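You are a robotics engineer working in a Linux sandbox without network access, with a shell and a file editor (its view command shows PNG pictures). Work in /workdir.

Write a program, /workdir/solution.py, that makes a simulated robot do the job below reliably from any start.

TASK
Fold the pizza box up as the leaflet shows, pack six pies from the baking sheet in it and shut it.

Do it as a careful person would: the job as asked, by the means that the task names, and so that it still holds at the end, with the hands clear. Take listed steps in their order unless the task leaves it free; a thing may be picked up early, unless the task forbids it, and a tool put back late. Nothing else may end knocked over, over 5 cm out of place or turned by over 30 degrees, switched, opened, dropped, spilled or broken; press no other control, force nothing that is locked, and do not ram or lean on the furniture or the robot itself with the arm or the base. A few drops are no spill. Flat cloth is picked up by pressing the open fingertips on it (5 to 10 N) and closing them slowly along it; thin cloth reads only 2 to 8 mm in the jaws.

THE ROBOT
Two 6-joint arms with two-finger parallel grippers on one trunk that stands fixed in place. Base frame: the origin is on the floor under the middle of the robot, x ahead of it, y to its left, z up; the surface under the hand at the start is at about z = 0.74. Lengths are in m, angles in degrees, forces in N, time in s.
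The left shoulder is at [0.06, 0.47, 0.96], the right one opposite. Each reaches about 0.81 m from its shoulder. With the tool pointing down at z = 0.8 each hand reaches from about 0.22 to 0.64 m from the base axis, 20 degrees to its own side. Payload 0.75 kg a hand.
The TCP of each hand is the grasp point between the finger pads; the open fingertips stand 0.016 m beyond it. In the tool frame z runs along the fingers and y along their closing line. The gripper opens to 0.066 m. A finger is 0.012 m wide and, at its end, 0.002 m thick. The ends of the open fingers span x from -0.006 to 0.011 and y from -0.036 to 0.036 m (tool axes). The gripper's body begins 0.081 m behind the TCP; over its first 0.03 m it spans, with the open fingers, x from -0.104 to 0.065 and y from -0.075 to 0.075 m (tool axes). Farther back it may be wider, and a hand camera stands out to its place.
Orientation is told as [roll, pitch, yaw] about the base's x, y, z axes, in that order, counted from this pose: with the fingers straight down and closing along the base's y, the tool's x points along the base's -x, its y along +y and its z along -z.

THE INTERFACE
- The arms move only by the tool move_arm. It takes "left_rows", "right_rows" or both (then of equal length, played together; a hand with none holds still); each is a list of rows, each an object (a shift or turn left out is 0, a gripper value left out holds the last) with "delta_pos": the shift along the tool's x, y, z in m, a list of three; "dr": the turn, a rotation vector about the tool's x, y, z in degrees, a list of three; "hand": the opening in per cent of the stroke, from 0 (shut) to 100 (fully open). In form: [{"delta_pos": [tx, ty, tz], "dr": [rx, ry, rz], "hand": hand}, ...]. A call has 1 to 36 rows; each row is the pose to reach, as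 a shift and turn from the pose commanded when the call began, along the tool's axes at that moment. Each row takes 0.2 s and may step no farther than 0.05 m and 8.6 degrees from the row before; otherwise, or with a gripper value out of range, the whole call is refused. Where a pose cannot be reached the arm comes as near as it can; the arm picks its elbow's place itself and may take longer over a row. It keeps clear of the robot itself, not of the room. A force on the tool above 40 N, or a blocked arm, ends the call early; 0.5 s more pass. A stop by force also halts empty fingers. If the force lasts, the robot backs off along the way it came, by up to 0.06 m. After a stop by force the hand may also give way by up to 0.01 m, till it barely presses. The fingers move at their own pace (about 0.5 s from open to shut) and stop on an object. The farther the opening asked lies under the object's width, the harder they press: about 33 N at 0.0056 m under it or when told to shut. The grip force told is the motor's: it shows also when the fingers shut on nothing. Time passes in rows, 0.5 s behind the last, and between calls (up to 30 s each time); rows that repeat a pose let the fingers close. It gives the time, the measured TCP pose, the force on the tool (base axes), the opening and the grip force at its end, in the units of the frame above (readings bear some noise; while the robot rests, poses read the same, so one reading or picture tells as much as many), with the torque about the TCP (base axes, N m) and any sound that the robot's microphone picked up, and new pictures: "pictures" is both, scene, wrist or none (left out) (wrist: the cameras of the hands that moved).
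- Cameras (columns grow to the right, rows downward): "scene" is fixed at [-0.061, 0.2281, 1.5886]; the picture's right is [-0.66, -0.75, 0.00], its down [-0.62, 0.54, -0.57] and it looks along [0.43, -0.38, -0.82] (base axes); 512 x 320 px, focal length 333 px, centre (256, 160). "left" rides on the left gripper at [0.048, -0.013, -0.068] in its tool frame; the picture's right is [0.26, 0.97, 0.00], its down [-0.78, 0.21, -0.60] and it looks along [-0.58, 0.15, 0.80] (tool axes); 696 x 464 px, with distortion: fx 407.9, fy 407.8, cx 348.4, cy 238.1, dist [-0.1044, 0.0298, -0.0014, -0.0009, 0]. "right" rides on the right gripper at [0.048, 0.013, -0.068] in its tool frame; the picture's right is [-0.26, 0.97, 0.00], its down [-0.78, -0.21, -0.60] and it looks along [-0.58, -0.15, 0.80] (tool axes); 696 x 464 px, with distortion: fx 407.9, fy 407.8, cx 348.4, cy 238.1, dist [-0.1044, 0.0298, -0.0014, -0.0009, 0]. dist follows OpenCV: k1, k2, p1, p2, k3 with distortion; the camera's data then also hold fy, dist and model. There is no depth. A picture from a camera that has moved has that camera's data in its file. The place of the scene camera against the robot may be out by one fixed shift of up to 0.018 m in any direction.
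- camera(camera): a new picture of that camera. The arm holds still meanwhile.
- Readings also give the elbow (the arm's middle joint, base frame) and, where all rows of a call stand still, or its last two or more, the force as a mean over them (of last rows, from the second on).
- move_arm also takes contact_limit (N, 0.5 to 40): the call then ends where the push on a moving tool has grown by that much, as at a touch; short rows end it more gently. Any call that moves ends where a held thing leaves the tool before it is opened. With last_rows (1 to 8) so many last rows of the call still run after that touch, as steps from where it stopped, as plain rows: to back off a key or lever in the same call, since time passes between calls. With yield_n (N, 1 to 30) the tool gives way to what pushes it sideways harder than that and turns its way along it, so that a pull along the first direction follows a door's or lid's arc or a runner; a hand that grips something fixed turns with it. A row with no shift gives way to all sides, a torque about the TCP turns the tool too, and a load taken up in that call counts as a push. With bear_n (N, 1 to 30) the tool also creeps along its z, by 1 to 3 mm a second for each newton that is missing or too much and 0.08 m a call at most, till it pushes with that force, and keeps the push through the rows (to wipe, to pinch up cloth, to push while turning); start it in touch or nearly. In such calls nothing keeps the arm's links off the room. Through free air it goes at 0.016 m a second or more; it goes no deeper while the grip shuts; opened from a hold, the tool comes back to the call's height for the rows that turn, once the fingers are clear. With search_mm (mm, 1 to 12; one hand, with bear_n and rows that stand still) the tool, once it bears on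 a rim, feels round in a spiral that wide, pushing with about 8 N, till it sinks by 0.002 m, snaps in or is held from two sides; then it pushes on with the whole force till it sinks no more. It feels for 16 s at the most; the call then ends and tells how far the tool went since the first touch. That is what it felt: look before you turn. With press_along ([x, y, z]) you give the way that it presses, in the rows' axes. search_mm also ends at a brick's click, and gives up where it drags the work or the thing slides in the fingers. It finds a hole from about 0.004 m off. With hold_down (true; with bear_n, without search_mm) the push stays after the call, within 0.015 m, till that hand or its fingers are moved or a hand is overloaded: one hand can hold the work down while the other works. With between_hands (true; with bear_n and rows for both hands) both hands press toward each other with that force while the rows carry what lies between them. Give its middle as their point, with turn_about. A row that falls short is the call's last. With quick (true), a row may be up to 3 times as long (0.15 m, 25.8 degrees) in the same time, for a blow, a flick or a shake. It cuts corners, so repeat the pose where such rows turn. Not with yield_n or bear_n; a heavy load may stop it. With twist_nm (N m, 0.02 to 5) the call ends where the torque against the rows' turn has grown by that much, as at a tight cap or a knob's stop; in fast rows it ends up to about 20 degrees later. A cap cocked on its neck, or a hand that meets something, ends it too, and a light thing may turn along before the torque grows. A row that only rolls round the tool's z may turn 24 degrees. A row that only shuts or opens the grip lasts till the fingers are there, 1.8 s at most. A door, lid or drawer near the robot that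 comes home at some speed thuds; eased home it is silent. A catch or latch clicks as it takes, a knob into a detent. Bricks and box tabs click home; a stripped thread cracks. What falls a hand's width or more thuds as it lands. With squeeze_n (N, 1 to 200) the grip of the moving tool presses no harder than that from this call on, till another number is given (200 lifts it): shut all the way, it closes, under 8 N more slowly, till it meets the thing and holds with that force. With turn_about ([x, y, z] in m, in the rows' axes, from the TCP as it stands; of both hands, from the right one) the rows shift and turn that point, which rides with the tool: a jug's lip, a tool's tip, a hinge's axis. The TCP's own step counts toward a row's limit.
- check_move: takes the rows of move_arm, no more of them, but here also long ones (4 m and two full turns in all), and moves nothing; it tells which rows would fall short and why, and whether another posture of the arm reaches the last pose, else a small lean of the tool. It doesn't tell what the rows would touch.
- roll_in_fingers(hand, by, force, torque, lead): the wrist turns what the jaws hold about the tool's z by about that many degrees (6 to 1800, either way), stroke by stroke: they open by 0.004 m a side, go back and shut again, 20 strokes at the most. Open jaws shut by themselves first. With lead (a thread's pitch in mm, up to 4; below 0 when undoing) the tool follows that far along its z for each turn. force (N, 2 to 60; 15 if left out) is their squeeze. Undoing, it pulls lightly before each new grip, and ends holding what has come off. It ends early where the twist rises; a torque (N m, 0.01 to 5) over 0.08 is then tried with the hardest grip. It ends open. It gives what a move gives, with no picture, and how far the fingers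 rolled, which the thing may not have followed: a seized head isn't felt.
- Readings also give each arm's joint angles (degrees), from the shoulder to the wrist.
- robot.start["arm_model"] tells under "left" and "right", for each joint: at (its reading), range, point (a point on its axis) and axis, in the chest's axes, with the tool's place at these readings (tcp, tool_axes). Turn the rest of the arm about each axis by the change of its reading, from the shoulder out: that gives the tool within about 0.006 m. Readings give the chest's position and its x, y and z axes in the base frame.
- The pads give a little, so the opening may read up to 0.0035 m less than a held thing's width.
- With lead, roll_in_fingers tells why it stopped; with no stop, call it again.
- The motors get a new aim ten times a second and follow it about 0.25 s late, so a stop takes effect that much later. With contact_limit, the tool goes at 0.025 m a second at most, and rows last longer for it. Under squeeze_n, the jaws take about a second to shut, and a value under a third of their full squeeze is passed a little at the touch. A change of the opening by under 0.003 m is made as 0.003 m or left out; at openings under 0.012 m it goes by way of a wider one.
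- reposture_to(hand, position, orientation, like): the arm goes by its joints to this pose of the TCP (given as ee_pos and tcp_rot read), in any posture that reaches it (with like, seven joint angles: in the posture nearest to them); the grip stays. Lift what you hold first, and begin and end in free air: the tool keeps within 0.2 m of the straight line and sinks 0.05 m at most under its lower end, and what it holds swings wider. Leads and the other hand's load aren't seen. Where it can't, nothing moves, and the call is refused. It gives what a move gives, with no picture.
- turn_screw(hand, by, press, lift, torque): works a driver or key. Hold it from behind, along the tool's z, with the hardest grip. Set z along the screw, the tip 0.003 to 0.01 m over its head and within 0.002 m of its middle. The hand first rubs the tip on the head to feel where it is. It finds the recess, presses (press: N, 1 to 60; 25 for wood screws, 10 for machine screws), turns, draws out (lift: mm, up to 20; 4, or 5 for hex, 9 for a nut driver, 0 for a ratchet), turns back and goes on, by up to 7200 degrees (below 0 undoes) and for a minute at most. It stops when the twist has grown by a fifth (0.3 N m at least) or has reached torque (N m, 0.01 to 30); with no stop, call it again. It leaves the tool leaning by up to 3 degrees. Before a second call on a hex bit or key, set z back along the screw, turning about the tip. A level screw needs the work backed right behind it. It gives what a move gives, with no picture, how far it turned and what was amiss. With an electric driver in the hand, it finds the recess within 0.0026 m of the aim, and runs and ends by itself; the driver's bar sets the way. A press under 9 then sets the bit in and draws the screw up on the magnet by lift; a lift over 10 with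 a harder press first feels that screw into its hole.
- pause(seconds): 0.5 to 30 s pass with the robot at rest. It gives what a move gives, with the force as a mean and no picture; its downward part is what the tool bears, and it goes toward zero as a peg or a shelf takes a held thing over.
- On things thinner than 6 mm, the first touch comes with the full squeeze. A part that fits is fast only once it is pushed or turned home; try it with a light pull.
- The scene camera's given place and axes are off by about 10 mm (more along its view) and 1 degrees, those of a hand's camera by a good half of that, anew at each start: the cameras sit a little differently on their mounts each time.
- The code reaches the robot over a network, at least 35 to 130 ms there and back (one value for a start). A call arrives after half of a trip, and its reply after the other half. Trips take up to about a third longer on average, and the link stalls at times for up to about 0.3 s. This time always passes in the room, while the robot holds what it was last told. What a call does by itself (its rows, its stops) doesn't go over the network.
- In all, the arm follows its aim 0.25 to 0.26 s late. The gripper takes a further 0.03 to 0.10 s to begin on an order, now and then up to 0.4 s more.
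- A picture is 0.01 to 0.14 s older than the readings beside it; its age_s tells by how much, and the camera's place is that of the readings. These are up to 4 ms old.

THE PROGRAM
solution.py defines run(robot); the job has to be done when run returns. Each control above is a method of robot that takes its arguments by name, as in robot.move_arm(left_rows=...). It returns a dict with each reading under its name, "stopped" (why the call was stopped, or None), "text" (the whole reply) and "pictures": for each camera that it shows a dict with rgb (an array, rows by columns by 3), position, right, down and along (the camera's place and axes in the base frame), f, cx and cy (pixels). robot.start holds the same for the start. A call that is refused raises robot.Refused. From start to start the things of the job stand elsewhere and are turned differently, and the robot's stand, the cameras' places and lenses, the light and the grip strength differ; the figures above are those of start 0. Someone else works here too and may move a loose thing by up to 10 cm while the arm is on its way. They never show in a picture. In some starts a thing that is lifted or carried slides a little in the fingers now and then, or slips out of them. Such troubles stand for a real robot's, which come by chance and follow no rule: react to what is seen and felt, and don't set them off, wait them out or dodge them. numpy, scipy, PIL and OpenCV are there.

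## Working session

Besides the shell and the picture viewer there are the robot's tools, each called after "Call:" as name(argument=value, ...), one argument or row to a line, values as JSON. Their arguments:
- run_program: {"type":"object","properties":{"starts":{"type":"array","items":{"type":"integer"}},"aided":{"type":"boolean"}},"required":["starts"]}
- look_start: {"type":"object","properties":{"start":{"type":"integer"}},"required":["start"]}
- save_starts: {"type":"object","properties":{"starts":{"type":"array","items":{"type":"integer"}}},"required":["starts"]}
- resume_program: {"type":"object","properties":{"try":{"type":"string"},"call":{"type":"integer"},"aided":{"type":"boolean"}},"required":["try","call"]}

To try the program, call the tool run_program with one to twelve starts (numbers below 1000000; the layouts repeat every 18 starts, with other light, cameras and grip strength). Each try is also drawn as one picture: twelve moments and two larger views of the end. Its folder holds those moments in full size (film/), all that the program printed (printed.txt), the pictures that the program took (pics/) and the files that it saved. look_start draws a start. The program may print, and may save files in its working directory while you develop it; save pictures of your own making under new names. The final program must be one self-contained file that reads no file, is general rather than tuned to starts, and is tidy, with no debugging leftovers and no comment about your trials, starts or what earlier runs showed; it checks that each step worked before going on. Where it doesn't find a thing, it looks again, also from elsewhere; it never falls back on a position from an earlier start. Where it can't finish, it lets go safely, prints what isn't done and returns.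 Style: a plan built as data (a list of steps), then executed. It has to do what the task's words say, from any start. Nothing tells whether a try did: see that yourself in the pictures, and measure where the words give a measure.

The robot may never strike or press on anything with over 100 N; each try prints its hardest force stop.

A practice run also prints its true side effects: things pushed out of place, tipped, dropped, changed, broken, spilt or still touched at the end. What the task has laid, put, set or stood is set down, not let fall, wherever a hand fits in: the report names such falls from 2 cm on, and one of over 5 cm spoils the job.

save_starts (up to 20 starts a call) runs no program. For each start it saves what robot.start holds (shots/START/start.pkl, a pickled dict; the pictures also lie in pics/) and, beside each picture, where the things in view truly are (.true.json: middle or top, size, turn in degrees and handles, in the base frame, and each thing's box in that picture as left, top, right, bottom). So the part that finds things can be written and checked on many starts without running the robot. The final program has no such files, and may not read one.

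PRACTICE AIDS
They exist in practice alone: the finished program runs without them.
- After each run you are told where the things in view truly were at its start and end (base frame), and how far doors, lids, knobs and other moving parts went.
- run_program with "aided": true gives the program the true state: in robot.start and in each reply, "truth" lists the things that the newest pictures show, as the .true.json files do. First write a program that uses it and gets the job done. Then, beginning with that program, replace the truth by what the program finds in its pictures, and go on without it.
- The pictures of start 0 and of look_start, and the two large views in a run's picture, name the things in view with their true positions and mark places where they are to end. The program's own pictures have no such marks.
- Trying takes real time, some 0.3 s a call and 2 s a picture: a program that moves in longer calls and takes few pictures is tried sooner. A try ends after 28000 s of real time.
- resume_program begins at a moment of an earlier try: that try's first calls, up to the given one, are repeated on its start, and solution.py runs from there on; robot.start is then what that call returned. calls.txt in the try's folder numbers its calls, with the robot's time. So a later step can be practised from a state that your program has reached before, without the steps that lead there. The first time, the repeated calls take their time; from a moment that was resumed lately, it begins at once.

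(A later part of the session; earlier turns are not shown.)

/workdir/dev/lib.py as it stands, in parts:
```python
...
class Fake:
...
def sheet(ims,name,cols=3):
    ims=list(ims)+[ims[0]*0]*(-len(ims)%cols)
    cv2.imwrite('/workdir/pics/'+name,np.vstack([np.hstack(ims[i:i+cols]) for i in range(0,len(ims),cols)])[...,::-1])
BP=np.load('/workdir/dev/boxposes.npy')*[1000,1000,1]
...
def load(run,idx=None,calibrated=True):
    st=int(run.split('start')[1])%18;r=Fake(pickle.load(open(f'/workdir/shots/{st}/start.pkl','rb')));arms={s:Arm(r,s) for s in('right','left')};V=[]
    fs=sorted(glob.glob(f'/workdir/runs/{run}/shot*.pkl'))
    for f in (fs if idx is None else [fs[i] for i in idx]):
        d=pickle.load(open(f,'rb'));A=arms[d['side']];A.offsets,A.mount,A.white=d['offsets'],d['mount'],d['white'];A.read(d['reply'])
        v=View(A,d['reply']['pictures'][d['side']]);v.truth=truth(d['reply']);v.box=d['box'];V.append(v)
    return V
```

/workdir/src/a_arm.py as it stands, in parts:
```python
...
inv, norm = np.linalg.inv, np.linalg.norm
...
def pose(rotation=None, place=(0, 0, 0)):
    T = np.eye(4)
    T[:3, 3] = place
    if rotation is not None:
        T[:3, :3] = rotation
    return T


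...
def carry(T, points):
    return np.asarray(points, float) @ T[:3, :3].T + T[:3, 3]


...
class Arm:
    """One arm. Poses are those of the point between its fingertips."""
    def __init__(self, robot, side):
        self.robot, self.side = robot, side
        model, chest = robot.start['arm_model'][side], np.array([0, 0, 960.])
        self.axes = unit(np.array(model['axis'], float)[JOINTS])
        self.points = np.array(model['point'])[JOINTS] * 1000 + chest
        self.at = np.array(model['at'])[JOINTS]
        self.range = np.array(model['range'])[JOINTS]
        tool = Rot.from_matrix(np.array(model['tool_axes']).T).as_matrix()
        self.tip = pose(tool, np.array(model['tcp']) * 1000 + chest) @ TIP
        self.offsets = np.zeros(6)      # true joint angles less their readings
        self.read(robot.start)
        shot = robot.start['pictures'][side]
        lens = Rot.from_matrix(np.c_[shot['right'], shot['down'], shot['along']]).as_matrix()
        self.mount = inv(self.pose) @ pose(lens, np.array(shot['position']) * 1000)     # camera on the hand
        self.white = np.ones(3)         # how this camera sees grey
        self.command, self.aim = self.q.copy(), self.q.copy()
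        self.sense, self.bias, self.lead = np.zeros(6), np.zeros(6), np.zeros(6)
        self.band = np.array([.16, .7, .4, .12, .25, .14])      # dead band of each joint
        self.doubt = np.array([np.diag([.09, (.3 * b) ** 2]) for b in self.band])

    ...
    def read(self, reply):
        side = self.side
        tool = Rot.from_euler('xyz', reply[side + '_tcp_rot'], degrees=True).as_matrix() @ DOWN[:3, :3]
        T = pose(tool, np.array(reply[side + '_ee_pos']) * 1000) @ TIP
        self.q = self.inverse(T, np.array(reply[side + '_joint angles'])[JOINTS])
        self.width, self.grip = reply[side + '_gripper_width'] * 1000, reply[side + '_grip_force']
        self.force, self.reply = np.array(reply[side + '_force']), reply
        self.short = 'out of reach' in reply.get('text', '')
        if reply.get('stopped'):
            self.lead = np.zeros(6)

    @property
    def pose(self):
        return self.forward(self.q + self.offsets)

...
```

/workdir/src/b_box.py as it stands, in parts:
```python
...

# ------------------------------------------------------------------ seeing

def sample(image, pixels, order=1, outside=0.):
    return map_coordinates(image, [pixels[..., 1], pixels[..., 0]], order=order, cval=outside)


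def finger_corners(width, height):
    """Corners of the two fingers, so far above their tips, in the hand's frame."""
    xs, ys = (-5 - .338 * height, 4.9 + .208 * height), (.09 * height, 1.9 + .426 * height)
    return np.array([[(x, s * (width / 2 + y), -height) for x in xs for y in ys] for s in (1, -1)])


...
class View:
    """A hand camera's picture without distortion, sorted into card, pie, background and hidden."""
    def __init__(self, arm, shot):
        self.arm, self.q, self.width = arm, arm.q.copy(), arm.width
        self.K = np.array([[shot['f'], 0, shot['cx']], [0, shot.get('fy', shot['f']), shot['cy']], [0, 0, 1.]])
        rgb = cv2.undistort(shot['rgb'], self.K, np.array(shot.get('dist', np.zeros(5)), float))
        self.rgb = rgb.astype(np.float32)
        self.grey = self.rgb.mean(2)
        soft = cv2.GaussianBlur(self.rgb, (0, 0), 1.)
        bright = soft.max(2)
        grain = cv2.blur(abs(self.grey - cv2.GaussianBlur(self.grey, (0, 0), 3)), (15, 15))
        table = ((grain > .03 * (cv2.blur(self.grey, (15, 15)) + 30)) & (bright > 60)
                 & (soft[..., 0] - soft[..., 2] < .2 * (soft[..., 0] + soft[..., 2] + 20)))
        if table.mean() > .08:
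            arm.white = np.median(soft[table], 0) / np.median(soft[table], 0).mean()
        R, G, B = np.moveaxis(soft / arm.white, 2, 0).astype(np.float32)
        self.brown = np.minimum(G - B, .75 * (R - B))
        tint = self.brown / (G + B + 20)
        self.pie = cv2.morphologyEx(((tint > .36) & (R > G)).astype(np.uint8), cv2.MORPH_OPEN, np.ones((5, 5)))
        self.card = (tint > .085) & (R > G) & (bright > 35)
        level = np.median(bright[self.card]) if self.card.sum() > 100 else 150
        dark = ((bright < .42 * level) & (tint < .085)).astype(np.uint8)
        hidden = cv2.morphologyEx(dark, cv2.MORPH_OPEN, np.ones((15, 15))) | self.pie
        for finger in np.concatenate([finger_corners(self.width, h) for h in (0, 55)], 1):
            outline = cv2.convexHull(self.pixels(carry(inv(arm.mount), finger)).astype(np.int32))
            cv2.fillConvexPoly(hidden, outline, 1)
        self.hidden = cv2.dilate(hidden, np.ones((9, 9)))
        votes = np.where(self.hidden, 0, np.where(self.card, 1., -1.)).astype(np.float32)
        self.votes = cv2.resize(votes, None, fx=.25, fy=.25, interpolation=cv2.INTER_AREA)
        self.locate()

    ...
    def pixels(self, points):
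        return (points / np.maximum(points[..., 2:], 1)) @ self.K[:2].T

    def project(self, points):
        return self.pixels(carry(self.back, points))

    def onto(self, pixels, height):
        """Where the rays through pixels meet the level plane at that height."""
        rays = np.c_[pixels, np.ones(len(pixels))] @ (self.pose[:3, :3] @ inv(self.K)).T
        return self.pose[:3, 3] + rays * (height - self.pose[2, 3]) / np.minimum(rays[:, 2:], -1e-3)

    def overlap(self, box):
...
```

View /workdir/start0/pics/000_scene.png

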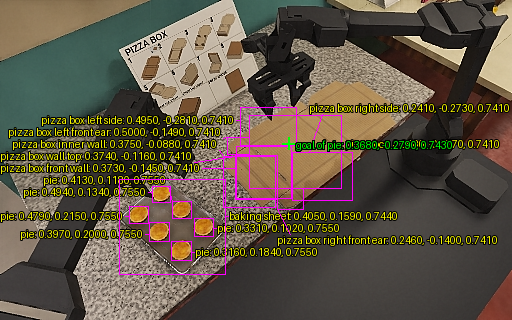

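View /workdir/shots/3/pics/000_left.png

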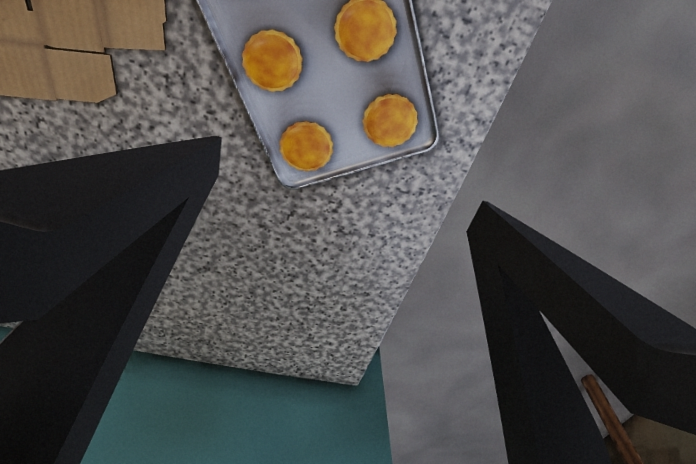

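```bash
cd /workdir/dev; cat > t7.py <<'E'
from lib import *
for s in range(18):
    t={}
    P=[]
    for f in glob.glob(f'../shots/{s}/pics/*.true.json'):
        d=json.load(open(f))
        d=d if isinstance(d,list) else d.get('things',d)
        for e in d:
            if e['name']=='pie':
                p=np.array(e['centre'])*1000
                if all(norm(p-q)>5 for q in P): P.append(p)
            t[e['name']]=e
    P=np.array(P);sh=t['baking sheet']
    print(s,BP[s].round(),'sheet',np.round(np.array(sh['centre'])*1000),round(sh['yaw']),'R',np.sort(norm(P[:,:2]-[60,-470],axis=1)).round(),'Lmax',norm(P[:,:2]-[60,470],axis=1).max().round())
print(t['pie'],t['baking sheet'],[k for k in t if 'pizza' not in k])
E
python3 t7.py
```

```text
0 [ 368. -277.   -2.] sheet [405. 159. 744.] 101 R [633. 686. 702. 744. 750. 803.] Lmax 549.0
1 [ 398. -317.  -14.] sheet [325. 131. 744.] 155 R [575. 577. 657. 659. 740. 742.] Lmax 507.0
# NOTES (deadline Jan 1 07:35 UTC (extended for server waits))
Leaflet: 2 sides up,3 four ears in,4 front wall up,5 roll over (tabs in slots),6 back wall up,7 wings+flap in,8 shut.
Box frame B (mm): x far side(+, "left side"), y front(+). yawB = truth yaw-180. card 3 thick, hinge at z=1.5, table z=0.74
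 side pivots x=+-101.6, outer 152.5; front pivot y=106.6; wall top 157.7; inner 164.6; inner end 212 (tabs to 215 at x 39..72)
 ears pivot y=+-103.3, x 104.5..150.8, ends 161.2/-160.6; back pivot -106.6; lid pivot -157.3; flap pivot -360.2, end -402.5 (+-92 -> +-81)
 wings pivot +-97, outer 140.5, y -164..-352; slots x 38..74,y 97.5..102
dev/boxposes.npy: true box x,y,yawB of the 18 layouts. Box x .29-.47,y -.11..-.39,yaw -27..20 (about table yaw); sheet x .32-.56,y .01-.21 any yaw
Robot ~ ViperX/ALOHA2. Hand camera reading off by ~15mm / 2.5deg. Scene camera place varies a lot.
Arm FK at q=0 (right): waist z at (.06,-.47), shoulder z=.96 axis y, elbow +(.0595,0,.3) axis y, roll z, wrist pitch at +.3 (y), roll z, TCP +.2; tool axes = identity. left: mirrored (axes 0,3,5 negated)
Hand cam mount truly off by up to 13 mm (calibrate from fingertips in picture); joint offsets up to 5 deg; offsets-only model leaves ~1.2mm/0.2deg.
dev/flat.py: outline of blank + edge fit (works). runs/003_start{0,7,2}/log.pkl: calibration pictures (last 4: opening 75,50,25,0)
  File "/workdir/dev/t7.py", line 13, in <module>
    P=np.array(P);sh=t['baking sheet']
                     ~^^^^^^^^^^^^^^^^
KeyError: 'baking sheet'
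```

```bash
cd /workdir/dev; cat > t7.py <<'E'
from lib import *
L=[]
for s in range(18):
    t={}
    P=[]
    for f in glob.glob(f'../shots/{s}/pics/*.true.json'):
        d=json.load(open(f))
        d=d if isinstance(d,list) else d.get('things',d)
        for e in d:
            if e['name']=='pie':
                p=np.array(e['centre'])*1000
                if all(norm(p-q)>5 for q in P): P.append(p)
            t[e['name']]=e
    P=np.array(P);sh=t.get('baking sheet',{'centre':P.mean(0)/1000,'yaw':999})
    L.append((P,sh))
    print(s,BP[s].round(),'sheet',np.round(np.array(sh['centre'])*1000),round(sh['yaw']),'R',np.sort(norm(P[:,:2]-[60,-470],axis=1)).round(),'Lmax',norm(P[:,:2]-[60,470],axis=1).max().round())
print(t['pie'],t['baking sheet'],[k for k in t if 'pizza' not in k])
pickle.dump(L,open('pies.pkl','wb'))
ims=[]
for s in range(18):
    im=cv2.imread(f'../shots/{s}/pics/000_scene.png')[...,::-1].copy();cv2.putText(im,str(s),(5,25),0,.8,(255,255,0),2);ims.append(cv2.resize(im,None,fx=.78,fy=.78,interpolation=cv2.INTER_AREA))
sheet(ims,'scenes.png',4)
E
python3 t7.py
```

```text
0 [ 368. -277.   -2.] sheet [405. 159. 744.] 101 R [633. 686. 702. 744. 750. 803.] Lmax 549.0
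1 [ 398. -317.  -14.] sheet [325. 131. 744.] 155 R [575. 577. 657. 659. 740. 742.] Lmax 507.0
2 [ 450. -350.  -13.] sheet [536. 124. 755.] 999 R [686. 725. 762. 772. 797. 840.] Lmax 680.0
3 [ 329. -243.    8.] sheet [351. 113. 744.] 124 R [559. 606. 632. 674. 707. 745.] Lmax 516.0
4 [ 300. -274.  -19.] sheet [399. 172. 744.] -144 R [654. 688. 732. 732. 763. 801.] Lmax 542.0
5 [ 393. -109.   18.] sheet [561. 212. 744.] 80 R [774. 809. 851. 851. 884. 922.] Lmax 656.0
6 [ 412. -314.  -23.] sheet [475. 182. 744.] 153 R [688. 696. 772. 778. 854. 861.] Lmax 562.0
7 [ 467. -282.  -14.] sheet [512.  60. 744.] -76 R [604. 657. 673. 721. 744. 788.] Lmax 692.0
8 [ 430. -295.  -14.] sheet [343.  92. 744.] -85 R [553. 595. 629. 644. 666. 711.] Lmax 553.0
9 [ 303. -294.   11.] sheet [358. 182. 744.] 115 R [627. 685. 691. 745. 759. 807.] Lmax 487.0
10 [ 314. -386.   -3.] sheet [371.  80. 744.] -90 R [557. 596. 633. 644. 667. 711.] Lmax 584.0
11 [ 385. -356.  -27.] sheet [466.  29. 744.] 99 R [554. 615. 616. 671. 683. 734.] Lmax 681.0
12 [ 404. -238.  -20.] sheet [368. 117. 744.] -51 R [570. 607. 648. 680. 726. 755.] Lmax 520.0
13 [ 348. -313.    2.] sheet [322.  10. 744.] -86 R [470. 512. 545. 564. 582. 628.] Lmax 605.0
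14 [ 300. -251.   19.] sheet [363. 142. 744.] 43 R [618. 645. 680. 698. 722. 754.] Lmax 531.0
15 [ 393. -240.   20.] sheet [457. 142. 744.] -111 R [675. 689. 712. 758. 770. 791.] Lmax 607.0
16 [ 287. -304.   15.] sheet [390.  67. 744.] 173 R [538. 578. 614. 649. 692. 723.] Lmax 609.0
17 [ 429. -147.   -8.] sheet [525. 179. 744.] 78 R [729. 761. 799. 808. 836. 872.] Lmax 641.0
{'name': 'pie', 'centre': [0.615, 0.203, 0.755], 'size': [0.05, 0.05, 0.022], 'yaw': -171.0, 'tilt': 0, 'foot_top_z': [0.744, 0.766], 'box': [229, 205, 278, 250]} {'name': 'baking sheet', 'centre': [0.525, 0.179, 0.744], 'size': [0.17, 0.26, 0.009], 'yaw': 78.0, 'tilt': 0, 'foot_top_z': [0.74, 0.749], 'box': [142, -12, 392, 263]} ['pie', 'baking sheet']
```

View /workdir/pics/scenes.png

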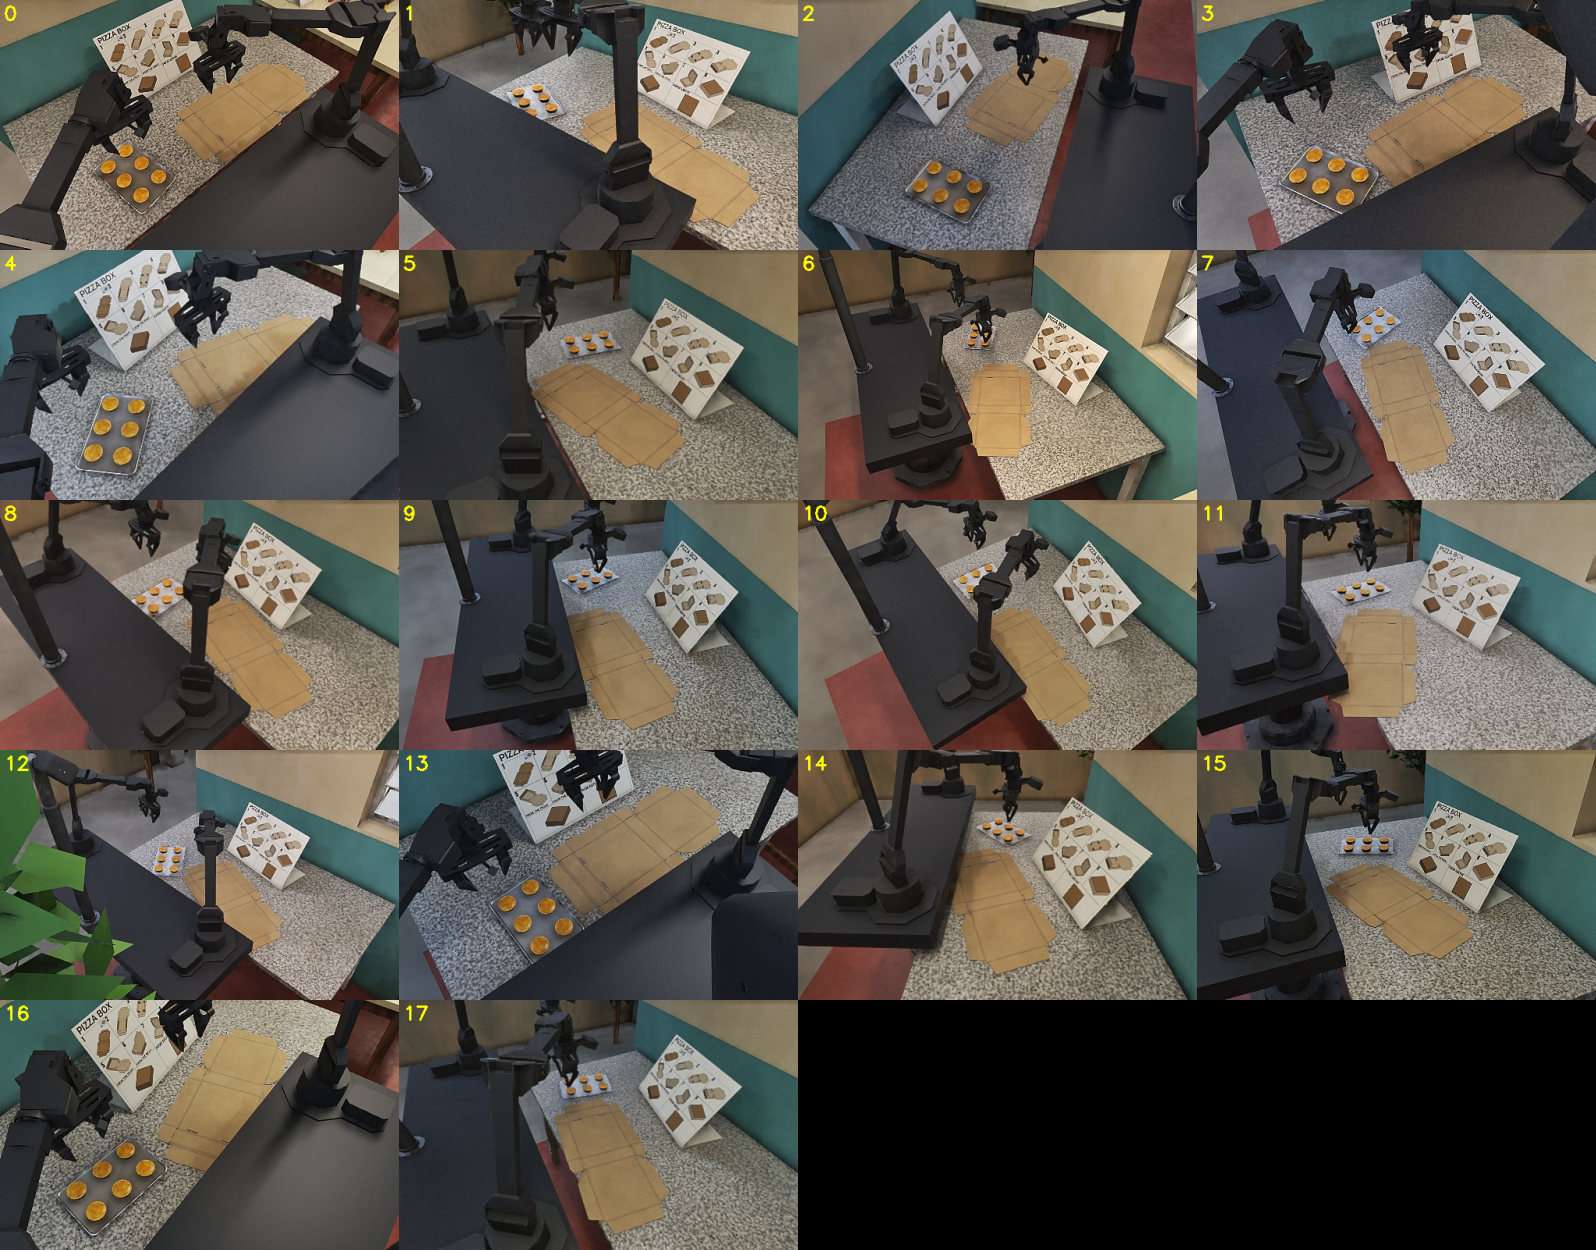

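```bash
cd /workdir/runs; ls 053_start0 | head -20; for r in 049 051 052 053; do echo "--- $r"; cat ${r}_start0/printed.txt | cut -c1-150 | tail -32; done; for r in 051 053; do f=${r}_start0/solution.py; [ -f $f ] && sed -n '/^def lidshow\|^def watch/,$p' $f; done; cat ../dev/log.py
```

```text
calls.txt
film
film.png
log.pkl
printed.txt
solution.py
state413.pkl
state421.pkl
state422.pkl
--- 049
   press in -10,3 out 55,3 l0 F2,5,22 w65 g0 d-1,-2,-1 a19.1 top=72.3 far side=77.7 near side=72.9 
   close in -10,3 out 50,3 l0 F3,4,22 w60 g15 d-1,-2,-1 a19.3 top=74.1 far side=77.7 near side=72.9 
   roll in 3,5 out 31,39 l51 F-5,-1,27 w45 g14 d-2,-7,-1 a71.2 top=79.4 far side=75.4 near side=73.5 
   free in 4,9 out 45,61 l52 F2,0,-5 w66 g0 d-1,-7,-1 a40.6 top=74.4 far side=75.4 near side=73.5 
== inspect front @ 363
== pry front @ 365
   press in -6,3 out 45,2 l-0 F7,10,20 w51 g0 d-2,-4,-1 a39.6 top=72.6 far side=75.4 near side=73.5 
   close in -5,3 out 26,2 l-1 F5,4,24 w31 g3 d-2,-4,-1 a58.4 top=72.3 far side=74.2 near side=73.5 
   roll in -0,3 out 21,22 l40 F-4,0,28 w28 g0 d-2,-4,-1 a94.6 top=60.4 far side=75.5 near side=76.5 
   free in -0,4 out 50,47 l40 F-0,1,-3 w66 g0 d-2,-6,-1 a52.6 top=62.8 far side=75.6 near side=76.5 
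== inspect front @ 378
== square far side @ 380
   square in -1,22 out 0,22 l4 F8,4,-3 w2 g33 d1,-2,1 t1 a92.0 top=62.8 far side=92.0 near side=None 
   free in -16,88 out 7,89 l4 F3,-0,-3 w24 g0 d1,-2,1 a91.9 top=62.8 far side=91.9 near side=76.6 
== square near side @ 385
   square in -3,23 out -1,23 l4 F-6,-5,6 w2 g34 d-1,-1,-0 a92.0 top=62.8 far side=None near side=92.0 
   free in -12,81 out 12,83 l5 F0,-0,-4 w24 g0 d-1,-1,-0 a89.1 top=62.8 far side=91.9 near side=89.1 
== inspect front @ 390
== watch top lip far front ear near front ear near side @ 392
== roll_over @ 392
   roll in 7,73 out 57,73 l0 F6,7,-2 w50 g0 d-0,-2,-0 a52.8 top=81.7 lip=1.2 far front ear=88.6 near front ear=86.4 near side=88.7 
   roll in -35,60 out 15,60 l0 F6,5,-1 w50 g0 d-1,-29,-0 a77.9 top=92.3 lip=2.7 far front ear=89.3 near front ear=88.8 near side=88.3 
   roll in -38,55 out 6,56 l0 F4,5,0 w44 g0 d-1,-29,-0 a79.7 top=94.0 lip=4.3 far front ear=89.3 near front ear=91.0 near side=89.1 
   roll in -31,52 out 3,53 l1 F-6,-4,33 w34 g3 d-1,-29,-0 a78.9 top=97.0 lip=5.4 far front ear=89.3 near front ear=89.0 near side=90.2 
   # 399 stopped in row 8 (right hand): the force on the to
   roll in -24,53 out 2,53 l2 F-3,-1,2 w25 g0 d-1,-28,-0 a78.8 top=96.1 lip=6.6 far front ear=89.3 near front ear=89.0 near side=90.2  the force on th
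   # 400 stopped in row 8 (right hand): the force on the to
   roll in -19,53 out 2,53 l2 F-1,-2,4 w21 g2 d-0,-28,-0 a78.6 top=96.0 lip=7.0 far front ear=89.3 near front ear=89.0 near side=90.3  the force on th
   # 401 stopped in row 8 (right hand): the force on the to
   roll in -18,53 out -2,53 l1 F-2,-2,5 w17 g2 d1,-26,-0 a78.0 top=95.5 lip=8.3 far front ear=89.3 near front ear=89.0 near side=90.3  the force on th
   shut in -19,53 out -19,53 l2 F2,1,4 w0 g24 d2,-17,-0 a77.5 top=96.5 lip=6.6 far front ear=89.3 near front ear=89.0 near side=90.3 
== end @ 402
--- 051
== inspect front @ 390
== watch top lip near side @ 392
== roll_over @ 392
   roll in 7,71 out 67,71 l0 F7,7,-1 w60 g0 d-1,-2,0 a53.6 top=82.3 lip=1.2 near side=88.6 
   roll in -37,57 out 23,57 l0 F5,6,-1 w60 g0 d-2,-24,0 a81.7 top=92.0 lip=3.3 near side=88.6 
   roll in -41,49 out 19,49 l0 F0,2,6 w60 g0 d-2,-24,0 a84.4 top=95.5 lip=5.9 near side=90.5 
   roll in -41,38 out 15,38 l-0 F1,1,10 w56 g0 d-2,-23,0 a86.1 top=91.9 lip=23.0 near side=91.6 
   roll in -41,25 out 6,26 l0 F1,2,6 w46 g1 d-2,-22,0 a88.7 top=98.0 lip=29.3 near side=91.4 
   # 403 stopped in row 8 (right hand): the held thing left the tool; the commanded pose is now the measured one
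   roll in -31,17 out 5,17 l0 F-2,-2,2 w35 g2 d-3,-27,0 a89.1 top=98.2 lip=45.9 near side=91.4  the held thing left the tool;
   # 404 stopped in row 5 (right hand): the held thing left the tool; the commanded pose is now the measured one
   roll in -25,18 out 5,18 l0 F1,0,2 w30 g1 d0,-30,-1 a88.9 top=97.5 lip=52.3 near side=91.4  the held thing left the tool;
   shut in -17,18 out 4,18 l0 F0,-0,0 w21 g30 d-1,-33,-1 a88.8 top=96.3 lip=63.5 near side=91.4 
== rock @ 405
   rock in -16,21 out 4,19 l-5 F-4,-4,2 w20 g27 d-2,-34,-1 a88.8 top=95.7 lip=64.2 near side=91.4 
   rock in -14,21 out 5,17 l-11 F-1,-1,2 w20 g32 d-1,-34,0 t4 a88.8 top=94.9 lip=65.3 near side=91.3 
   rock in -16,20 out 4,18 l-6 F2,3,7 w20 g32 d-1,-33,-1 a88.8 top=94.5 lip=66.0 near side=91.3 
   rock in -16,19 out 4,19 l-0 F1,1,7 w20 g33 d-1,-33,-1 a88.8 top=94.1 lip=66.6 near side=91.3 
   rock in -16,18 out 5,21 l6 F1,1,8 w21 g33 d-1,-33,-1 a89.3 top=91.8 lip=69.2 near side=91.3 
   rock in -17,17 out 6,22 l12 F3,3,7 w24 g34 d-1,-33,-1 a90.6 top=86.7 lip=74.7 near side=91.2 
   rock in -4,22 out 5,23 l6 F-5,-3,2 w9 g33 d-1,-39,-1 a90.4 top=70.1 lip=110.0 near side=91.0 
== opening @ 412
   open in -15,20 out 17,24 l7 F-2,-1,2 w32 g0 d-1,-39,-1 a89.8 top=70.0 lip=108.2 near side=91.0 
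== end @ 413
--- 052
== watch top lip @ 413
== up @ 413
== overview 1 @ 414
 look0 sh0.85 ov0.97 at 400,-290,-4 err[ 3.7  7.9 -3.4  0.5]
== peek @ 416
== ridge @ 418
   ridge in 6,55 out 6,55 l1 F-1,-1,9 w4 g0 d-4,-8,-1 a89.7 top=70.0 lip=108.2 
   ridge in 6,54 out 6,54 l1 F4,2,14 w4 g1 d-4,-8,-1 a89.8 top=70.0 lip=108.0 
   ridge in 6,54 out 6,54 l1 F3,3,19 w4 g1 d-4,-8,-1 a89.8 top=70.1 lip=107.8 
   ridge in 6,54 out 6,54 l1 F5,4,26 w4 g0 d-4,-8,-1 a89.7 top=70.2 lip=107.6 
   ridge in 6,54 out 6,54 l1 F3,3,35 w4 g0 d-4,-8,-1 a89.7 top=70.3 lip=107.4 
   off in 5,56 out 5,56 l0 F0,-1,-4 w4 g0 d-6,-9,0 a89.7 top=70.2 lip=107.5 
== peek @ 428
== end @ 430
--- 053
== watch top lip @ 413
== drop @ 413
   down in -18,13 out 14,14 l1 F-5,-4,1 w32 g0 d-1,-39,-1 a89.8 top=70.0 lip=108.2 
   sq4 in -6,13 out 4,13 l0 F-2,-0,3 w10 g3 d-1,-39,-1 a89.8 top=69.7 lip=108.5 
   sq7 in -5,13 out 5,13 l0 F-1,-1,2 w9 g5 d-1,-40,-1 a89.7 top=77.9 lip=102.4 
   sq11 in -4,13 out 5,13 l0 F-2,-1,2 w9 g8 d-1,-40,-1 a89.7 top=79.6 lip=100.8 
   # 418 heard: click, click
   rock in -4,12 out 5,13 l5 F2,2,8 w9 g10 d-1,-39,-1 a90.3 top=80.5 lip=100.0 
   rock in -4,11 out 7,13 l10 F2,3,7 w12 g14 d-1,-39,-1 a90.5 top=80.9 lip=99.5 
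   rock in -5,13 out 5,14 l6 F-5,-3,1 w9 g9 d-1,-41,-1 t1 a89.6 top=80.9 lip=99.5 
   rock in -5,12 out 4,12 l1 F-4,-4,2 w9 g8 d-1,-41,-1 a89.6 top=80.9 lip=99.5 
== opening @ 421
   open in -15,12 out 17,12 l1 F-2,-2,1 w32 g0 d-1,-41,-1 a89.5 top=81.3 lip=97.8 
== end @ 422
def watch(job,*a): WATCH[:]=a
def rock(job):
    A=job.right;C=job.crease('front')
    for d in (6,6,-6,-6,-6,-6,6,6):
        if A.width<11: break
        A.nudge([(about(A.finger(1)/2+A.finger(-1)/2,C[:3,1],d*t),0) for t in ramp(3)]);show(job,'front','rock')
def opening(job):
    A=job.right;A.nudge([(shift(),4*k) for k in range(4,9)]);show(job,'front','open')
def run(robot):
    global VERBOSE,QUIET
    VERBOSE=150;QUIET=1
    play(robot,[('inspect','front'),(watch,'top','lip','near side'),('roll_over',),(rock,),(opening,)],'/workdir/runs/049_start0/state390.pkl')
def watch(job,*a): WATCH[:]=a
def drop(job):
    A=job.right;C=job.crease('front');mid=lambda:A.pose[:3,3]
    A.nudge([(about(mid(),C[:3,1],6*t)@shift(z=-8*t),None) for t in ramp(3)]);show(job,'front','down')
    for f in (4,7,11):
        A.nudge([(shift(),0)]*12,squeeze_n=f);show(job,'front','sq%d'%f)
    for d in (-5,-5,5,5):
        A.nudge([(about(mid(),C[:3,1],d*t),0) for t in ramp(5)],squeeze_n=11);show(job,'front','rock')
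def opening(job):
    A=job.right;A.nudge([(shift(),4*k) for k in range(4,9)]);show(job,'front','open')
def run(robot):
    global VERBOSE,QUIET
    VERBOSE=150
    play(robot,[(watch,'top','lip'),(drop,),(opening,)],'/workdir/runs/051_start0/state413.pkl')
import pickle,sys,numpy as np
np.set_printoptions(suppress=True,linewidth=200,precision=1)
def calls(run):
    f=open(f'/workdir/runs/{run}/log.pkl','rb')
    while 1:
        try: yield pickle.load(f)
        except EOFError: return
if __name__=='__main__':
    a,b=(int(sys.argv[2]),int(sys.argv[3])) if len(sys.argv)>2 else (0,0);s=sys.argv[4] if len(sys.argv)>4 else 'right'
    for d in calls(sys.argv[1]):
        r=d['reply'];o={k:v for k,v in d['args'].items() if k in('bear_n','squeeze_n','contact_limit')}
        if a<=d['n']<=b: print(d['n'],d['call'][:4],len(d['args'].get(s+'_rows',[])),*[f'{k[0]}{v:.0f}' for k,v in o.items()],np.array(r[s+'_ee_pos'])*1000,np.array(r[s+'_tcp_rot']),'F',np.array(r[s+'_force']).round(),'w%.1f g%.0f'%(r[s+'_gripper_width']*1000,r[s+'_grip_force']),[n[:110] for n in d['notes']] or '')
        elif not b and d['notes']: print(d['n'],[n[:140] for n in d['notes']])
```

```bash
cd /workdir; cp -r src src_ctx10; python3 - <<'E'
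import re
p='src/a_arm.py';s=open(p).read()
s=s.replace("""        self.short = 'out of reach' in reply.get('text', '')
""","""        self.short = 'out of reach' in reply.get('text', '')
        self.clicks += sum(line.count('click') for line in reply.get('text', '').split('\\n') if line.startswith('heard'))
""")
s=s.replace("""        self.read(robot.start)
""","""        self.clicks = 0                 # how many have been heard
        self.read(robot.start)
""")
open(p,'w').write(s)
p='src/b_box.py';s=open(p).read()
s=s.replace("""        hidden = cv2.morphologyEx(dark, cv2.MORPH_OPEN, np.ones((15, 15))) | self.pie
        for finger in np.concatenate([finger_corners(self.width, h) for h in (0, 55)], 1):
            outline = cv2.convexHull(self.pixels(carry(inv(arm.mount), finger)).astype(np.int32))
            cv2.fillConvexPoly(hidden, outline, 1)
        self.hidden = cv2.dilate(hidden, np.ones((9, 9)))
""","""        self.fingers = np.zeros_like(dark)
        for finger in np.concatenate([finger_corners(self.width, h) for h in (0, 55)], 1):
            outline = cv2.convexHull(self.pixels(carry(inv(arm.mount), finger)).astype(np.int32))
            cv2.fillConvexPoly(self.fingers, outline, 1)
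        self.hidden = cv2.dilate(cv2.morphologyEx(dark, cv2.MORPH_OPEN, np.ones((15, 15))) | self.pie | self.fingers, np.ones((9, 9)))
""")
s=s.replace("""    def onto(self, pixels, height):
        \"\"\"Where the rays through pixels meet the level plane at that height.\"\"\"
        rays = np.c_[pixels, np.ones(len(pixels))] @ (self.pose[:3, :3] @ inv(self.K)).T
        return self.pose[:3, 3] + rays * (height - self.pose[2, 3]) / np.minimum(rays[:, 2:], -1e-3)
""","""    def pies(self, height):
        \"\"\"The middles of the pies whose tops lie at that height, the clearest first.\"\"\"
        spots = np.stack(np.meshgrid(np.arange(120., 760), np.arange(-620., 480), [height]), -1)[:, :, 0]
        votes = np.where(cv2.dilate(self.fingers, np.ones((5, 5))), 0, np.where(self.pie, 1., -1.))
        votes = sample(votes, self.project(spots)) * (norm(spots - self.pose[:3, 3], axis=-1) < 3 * (self.pose[2, 3] - height))
        radius = np.hypot(*np.mgrid[-31:32, -31:32])
        kernel = np.clip(PIE_RADIUS - radius, -1, 1) * (radius < 31)
        score, found = cv2.filter2D(votes, -1, kernel / abs(kernel).sum()), []
        while score.max() > .55:
            found.append(spots.reshape(-1, 3)[score.argmax(), :2])
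            score[norm(spots[..., :2] - found[-1], axis=-1) < 40] = 0
        return found
""")
s=s.replace("""# ------------------------------------------------------------------ seeing
""","""# ------------------------------------------------------------------ seeing

PIE_RADIUS, PIE_TOP = 24.5, 23.     # the top's height is counted from the table

""")
open(p,'w').write(s)
E
grep -n "onto" src/*.py; cat > dev/t8.py <<'E'
from lib import *
L=pickle.load(open('pies.pkl','rb'));ims=[]
for s in range(18):
    st=pickle.load(open(f'../shots/{s}/start.pkl','rb'));A=Arm(Fake(st),'left');v=View(A,st['pictures']['left'])
    t=time.time();P=v.pies(765);t=time.time()-t
    print(s,len(P),f'{t:.2f}',[ (p-L[s][0][norm(L[s][0][:,:2]-p,axis=1).argmin(),:2]).round().tolist() for p in P])
    im=v.rgb.astype(np.uint8).copy()
    cs,_=cv2.findContours(v.pie,cv2.RETR_LIST,cv2.CHAIN_APPROX_NONE);cv2.drawContours(im,cs,-1,(0,255,0),1)
    for p in P: cv2.circle(im,tuple(v.project(np.r_[p,765]).astype(int).tolist()),4,(0,0,255),-1)
    ims.append(cv2.resize(im[:300],None,fx=.55,fy=.55,interpolation=cv2.INTER_AREA))
sheet(ims,'pies.png',4)
E
cd dev; python3 t8.py
```

```text
0 6 0.32 [[1.0, -12.0], [0.0, -10.0], [1.0, -11.0], [0.0, -12.0], [0.0, -10.0], [0.0, -9.0]]
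1 1 0.12 [[-7.0, -22.0]]
2 0 0.10 []
3 3 0.17 [[1.0, -8.0], [1.0, -5.0], [2.0, -7.0]]
4 2 0.14 [[-6.0, -20.0], [-2.0, -18.0]]
5 3 0.17 [[-12.0, -6.0], [-11.0, -12.0], [-11.0, -17.0]]
6 5 0.21 [[24.0, 13.0], [22.0, 5.0], [11.0, 7.0], [13.0, 13.0], [5.0, 18.0]]
7 0 0.10 []
8 4 0.19 [[-16.0, -13.0], [-12.0, -16.0], [-14.0, -18.0], [-12.0, -11.0]]
9 1 0.12 [[-17.0, -3.0]]
10 4 0.19 [[-9.0, 0.0], [-5.0, 0.0], [-9.0, -3.0], [-5.0, -3.0]]
11 5 0.20 [[24.0, -1.0], [22.0, 1.0], [19.0, -1.0], [19.0, -2.0], [17.0, -2.0]]
12 2 0.14 [[9.0, -25.0], [-10.0, -23.0]]
13 1 0.12 [[-4.0, 9.0]]
14 2 0.15 [[5.0, -11.0], [5.0, -12.0]]
15 4 0.20 [[10.0, 9.0], [10.0, 10.0], [11.0, 11.0], [8.0, 13.0]]
16 5 0.23 [[0.0, -3.0], [-4.0, -6.0], [-3.0, -3.0], [-2.0, -6.0], [-6.0, -4.0]]
17 4 0.20 [[-5.0, -4.0], [-1.0, 0.0], [2.0, 3.0], [-4.0, 6.0]]
```

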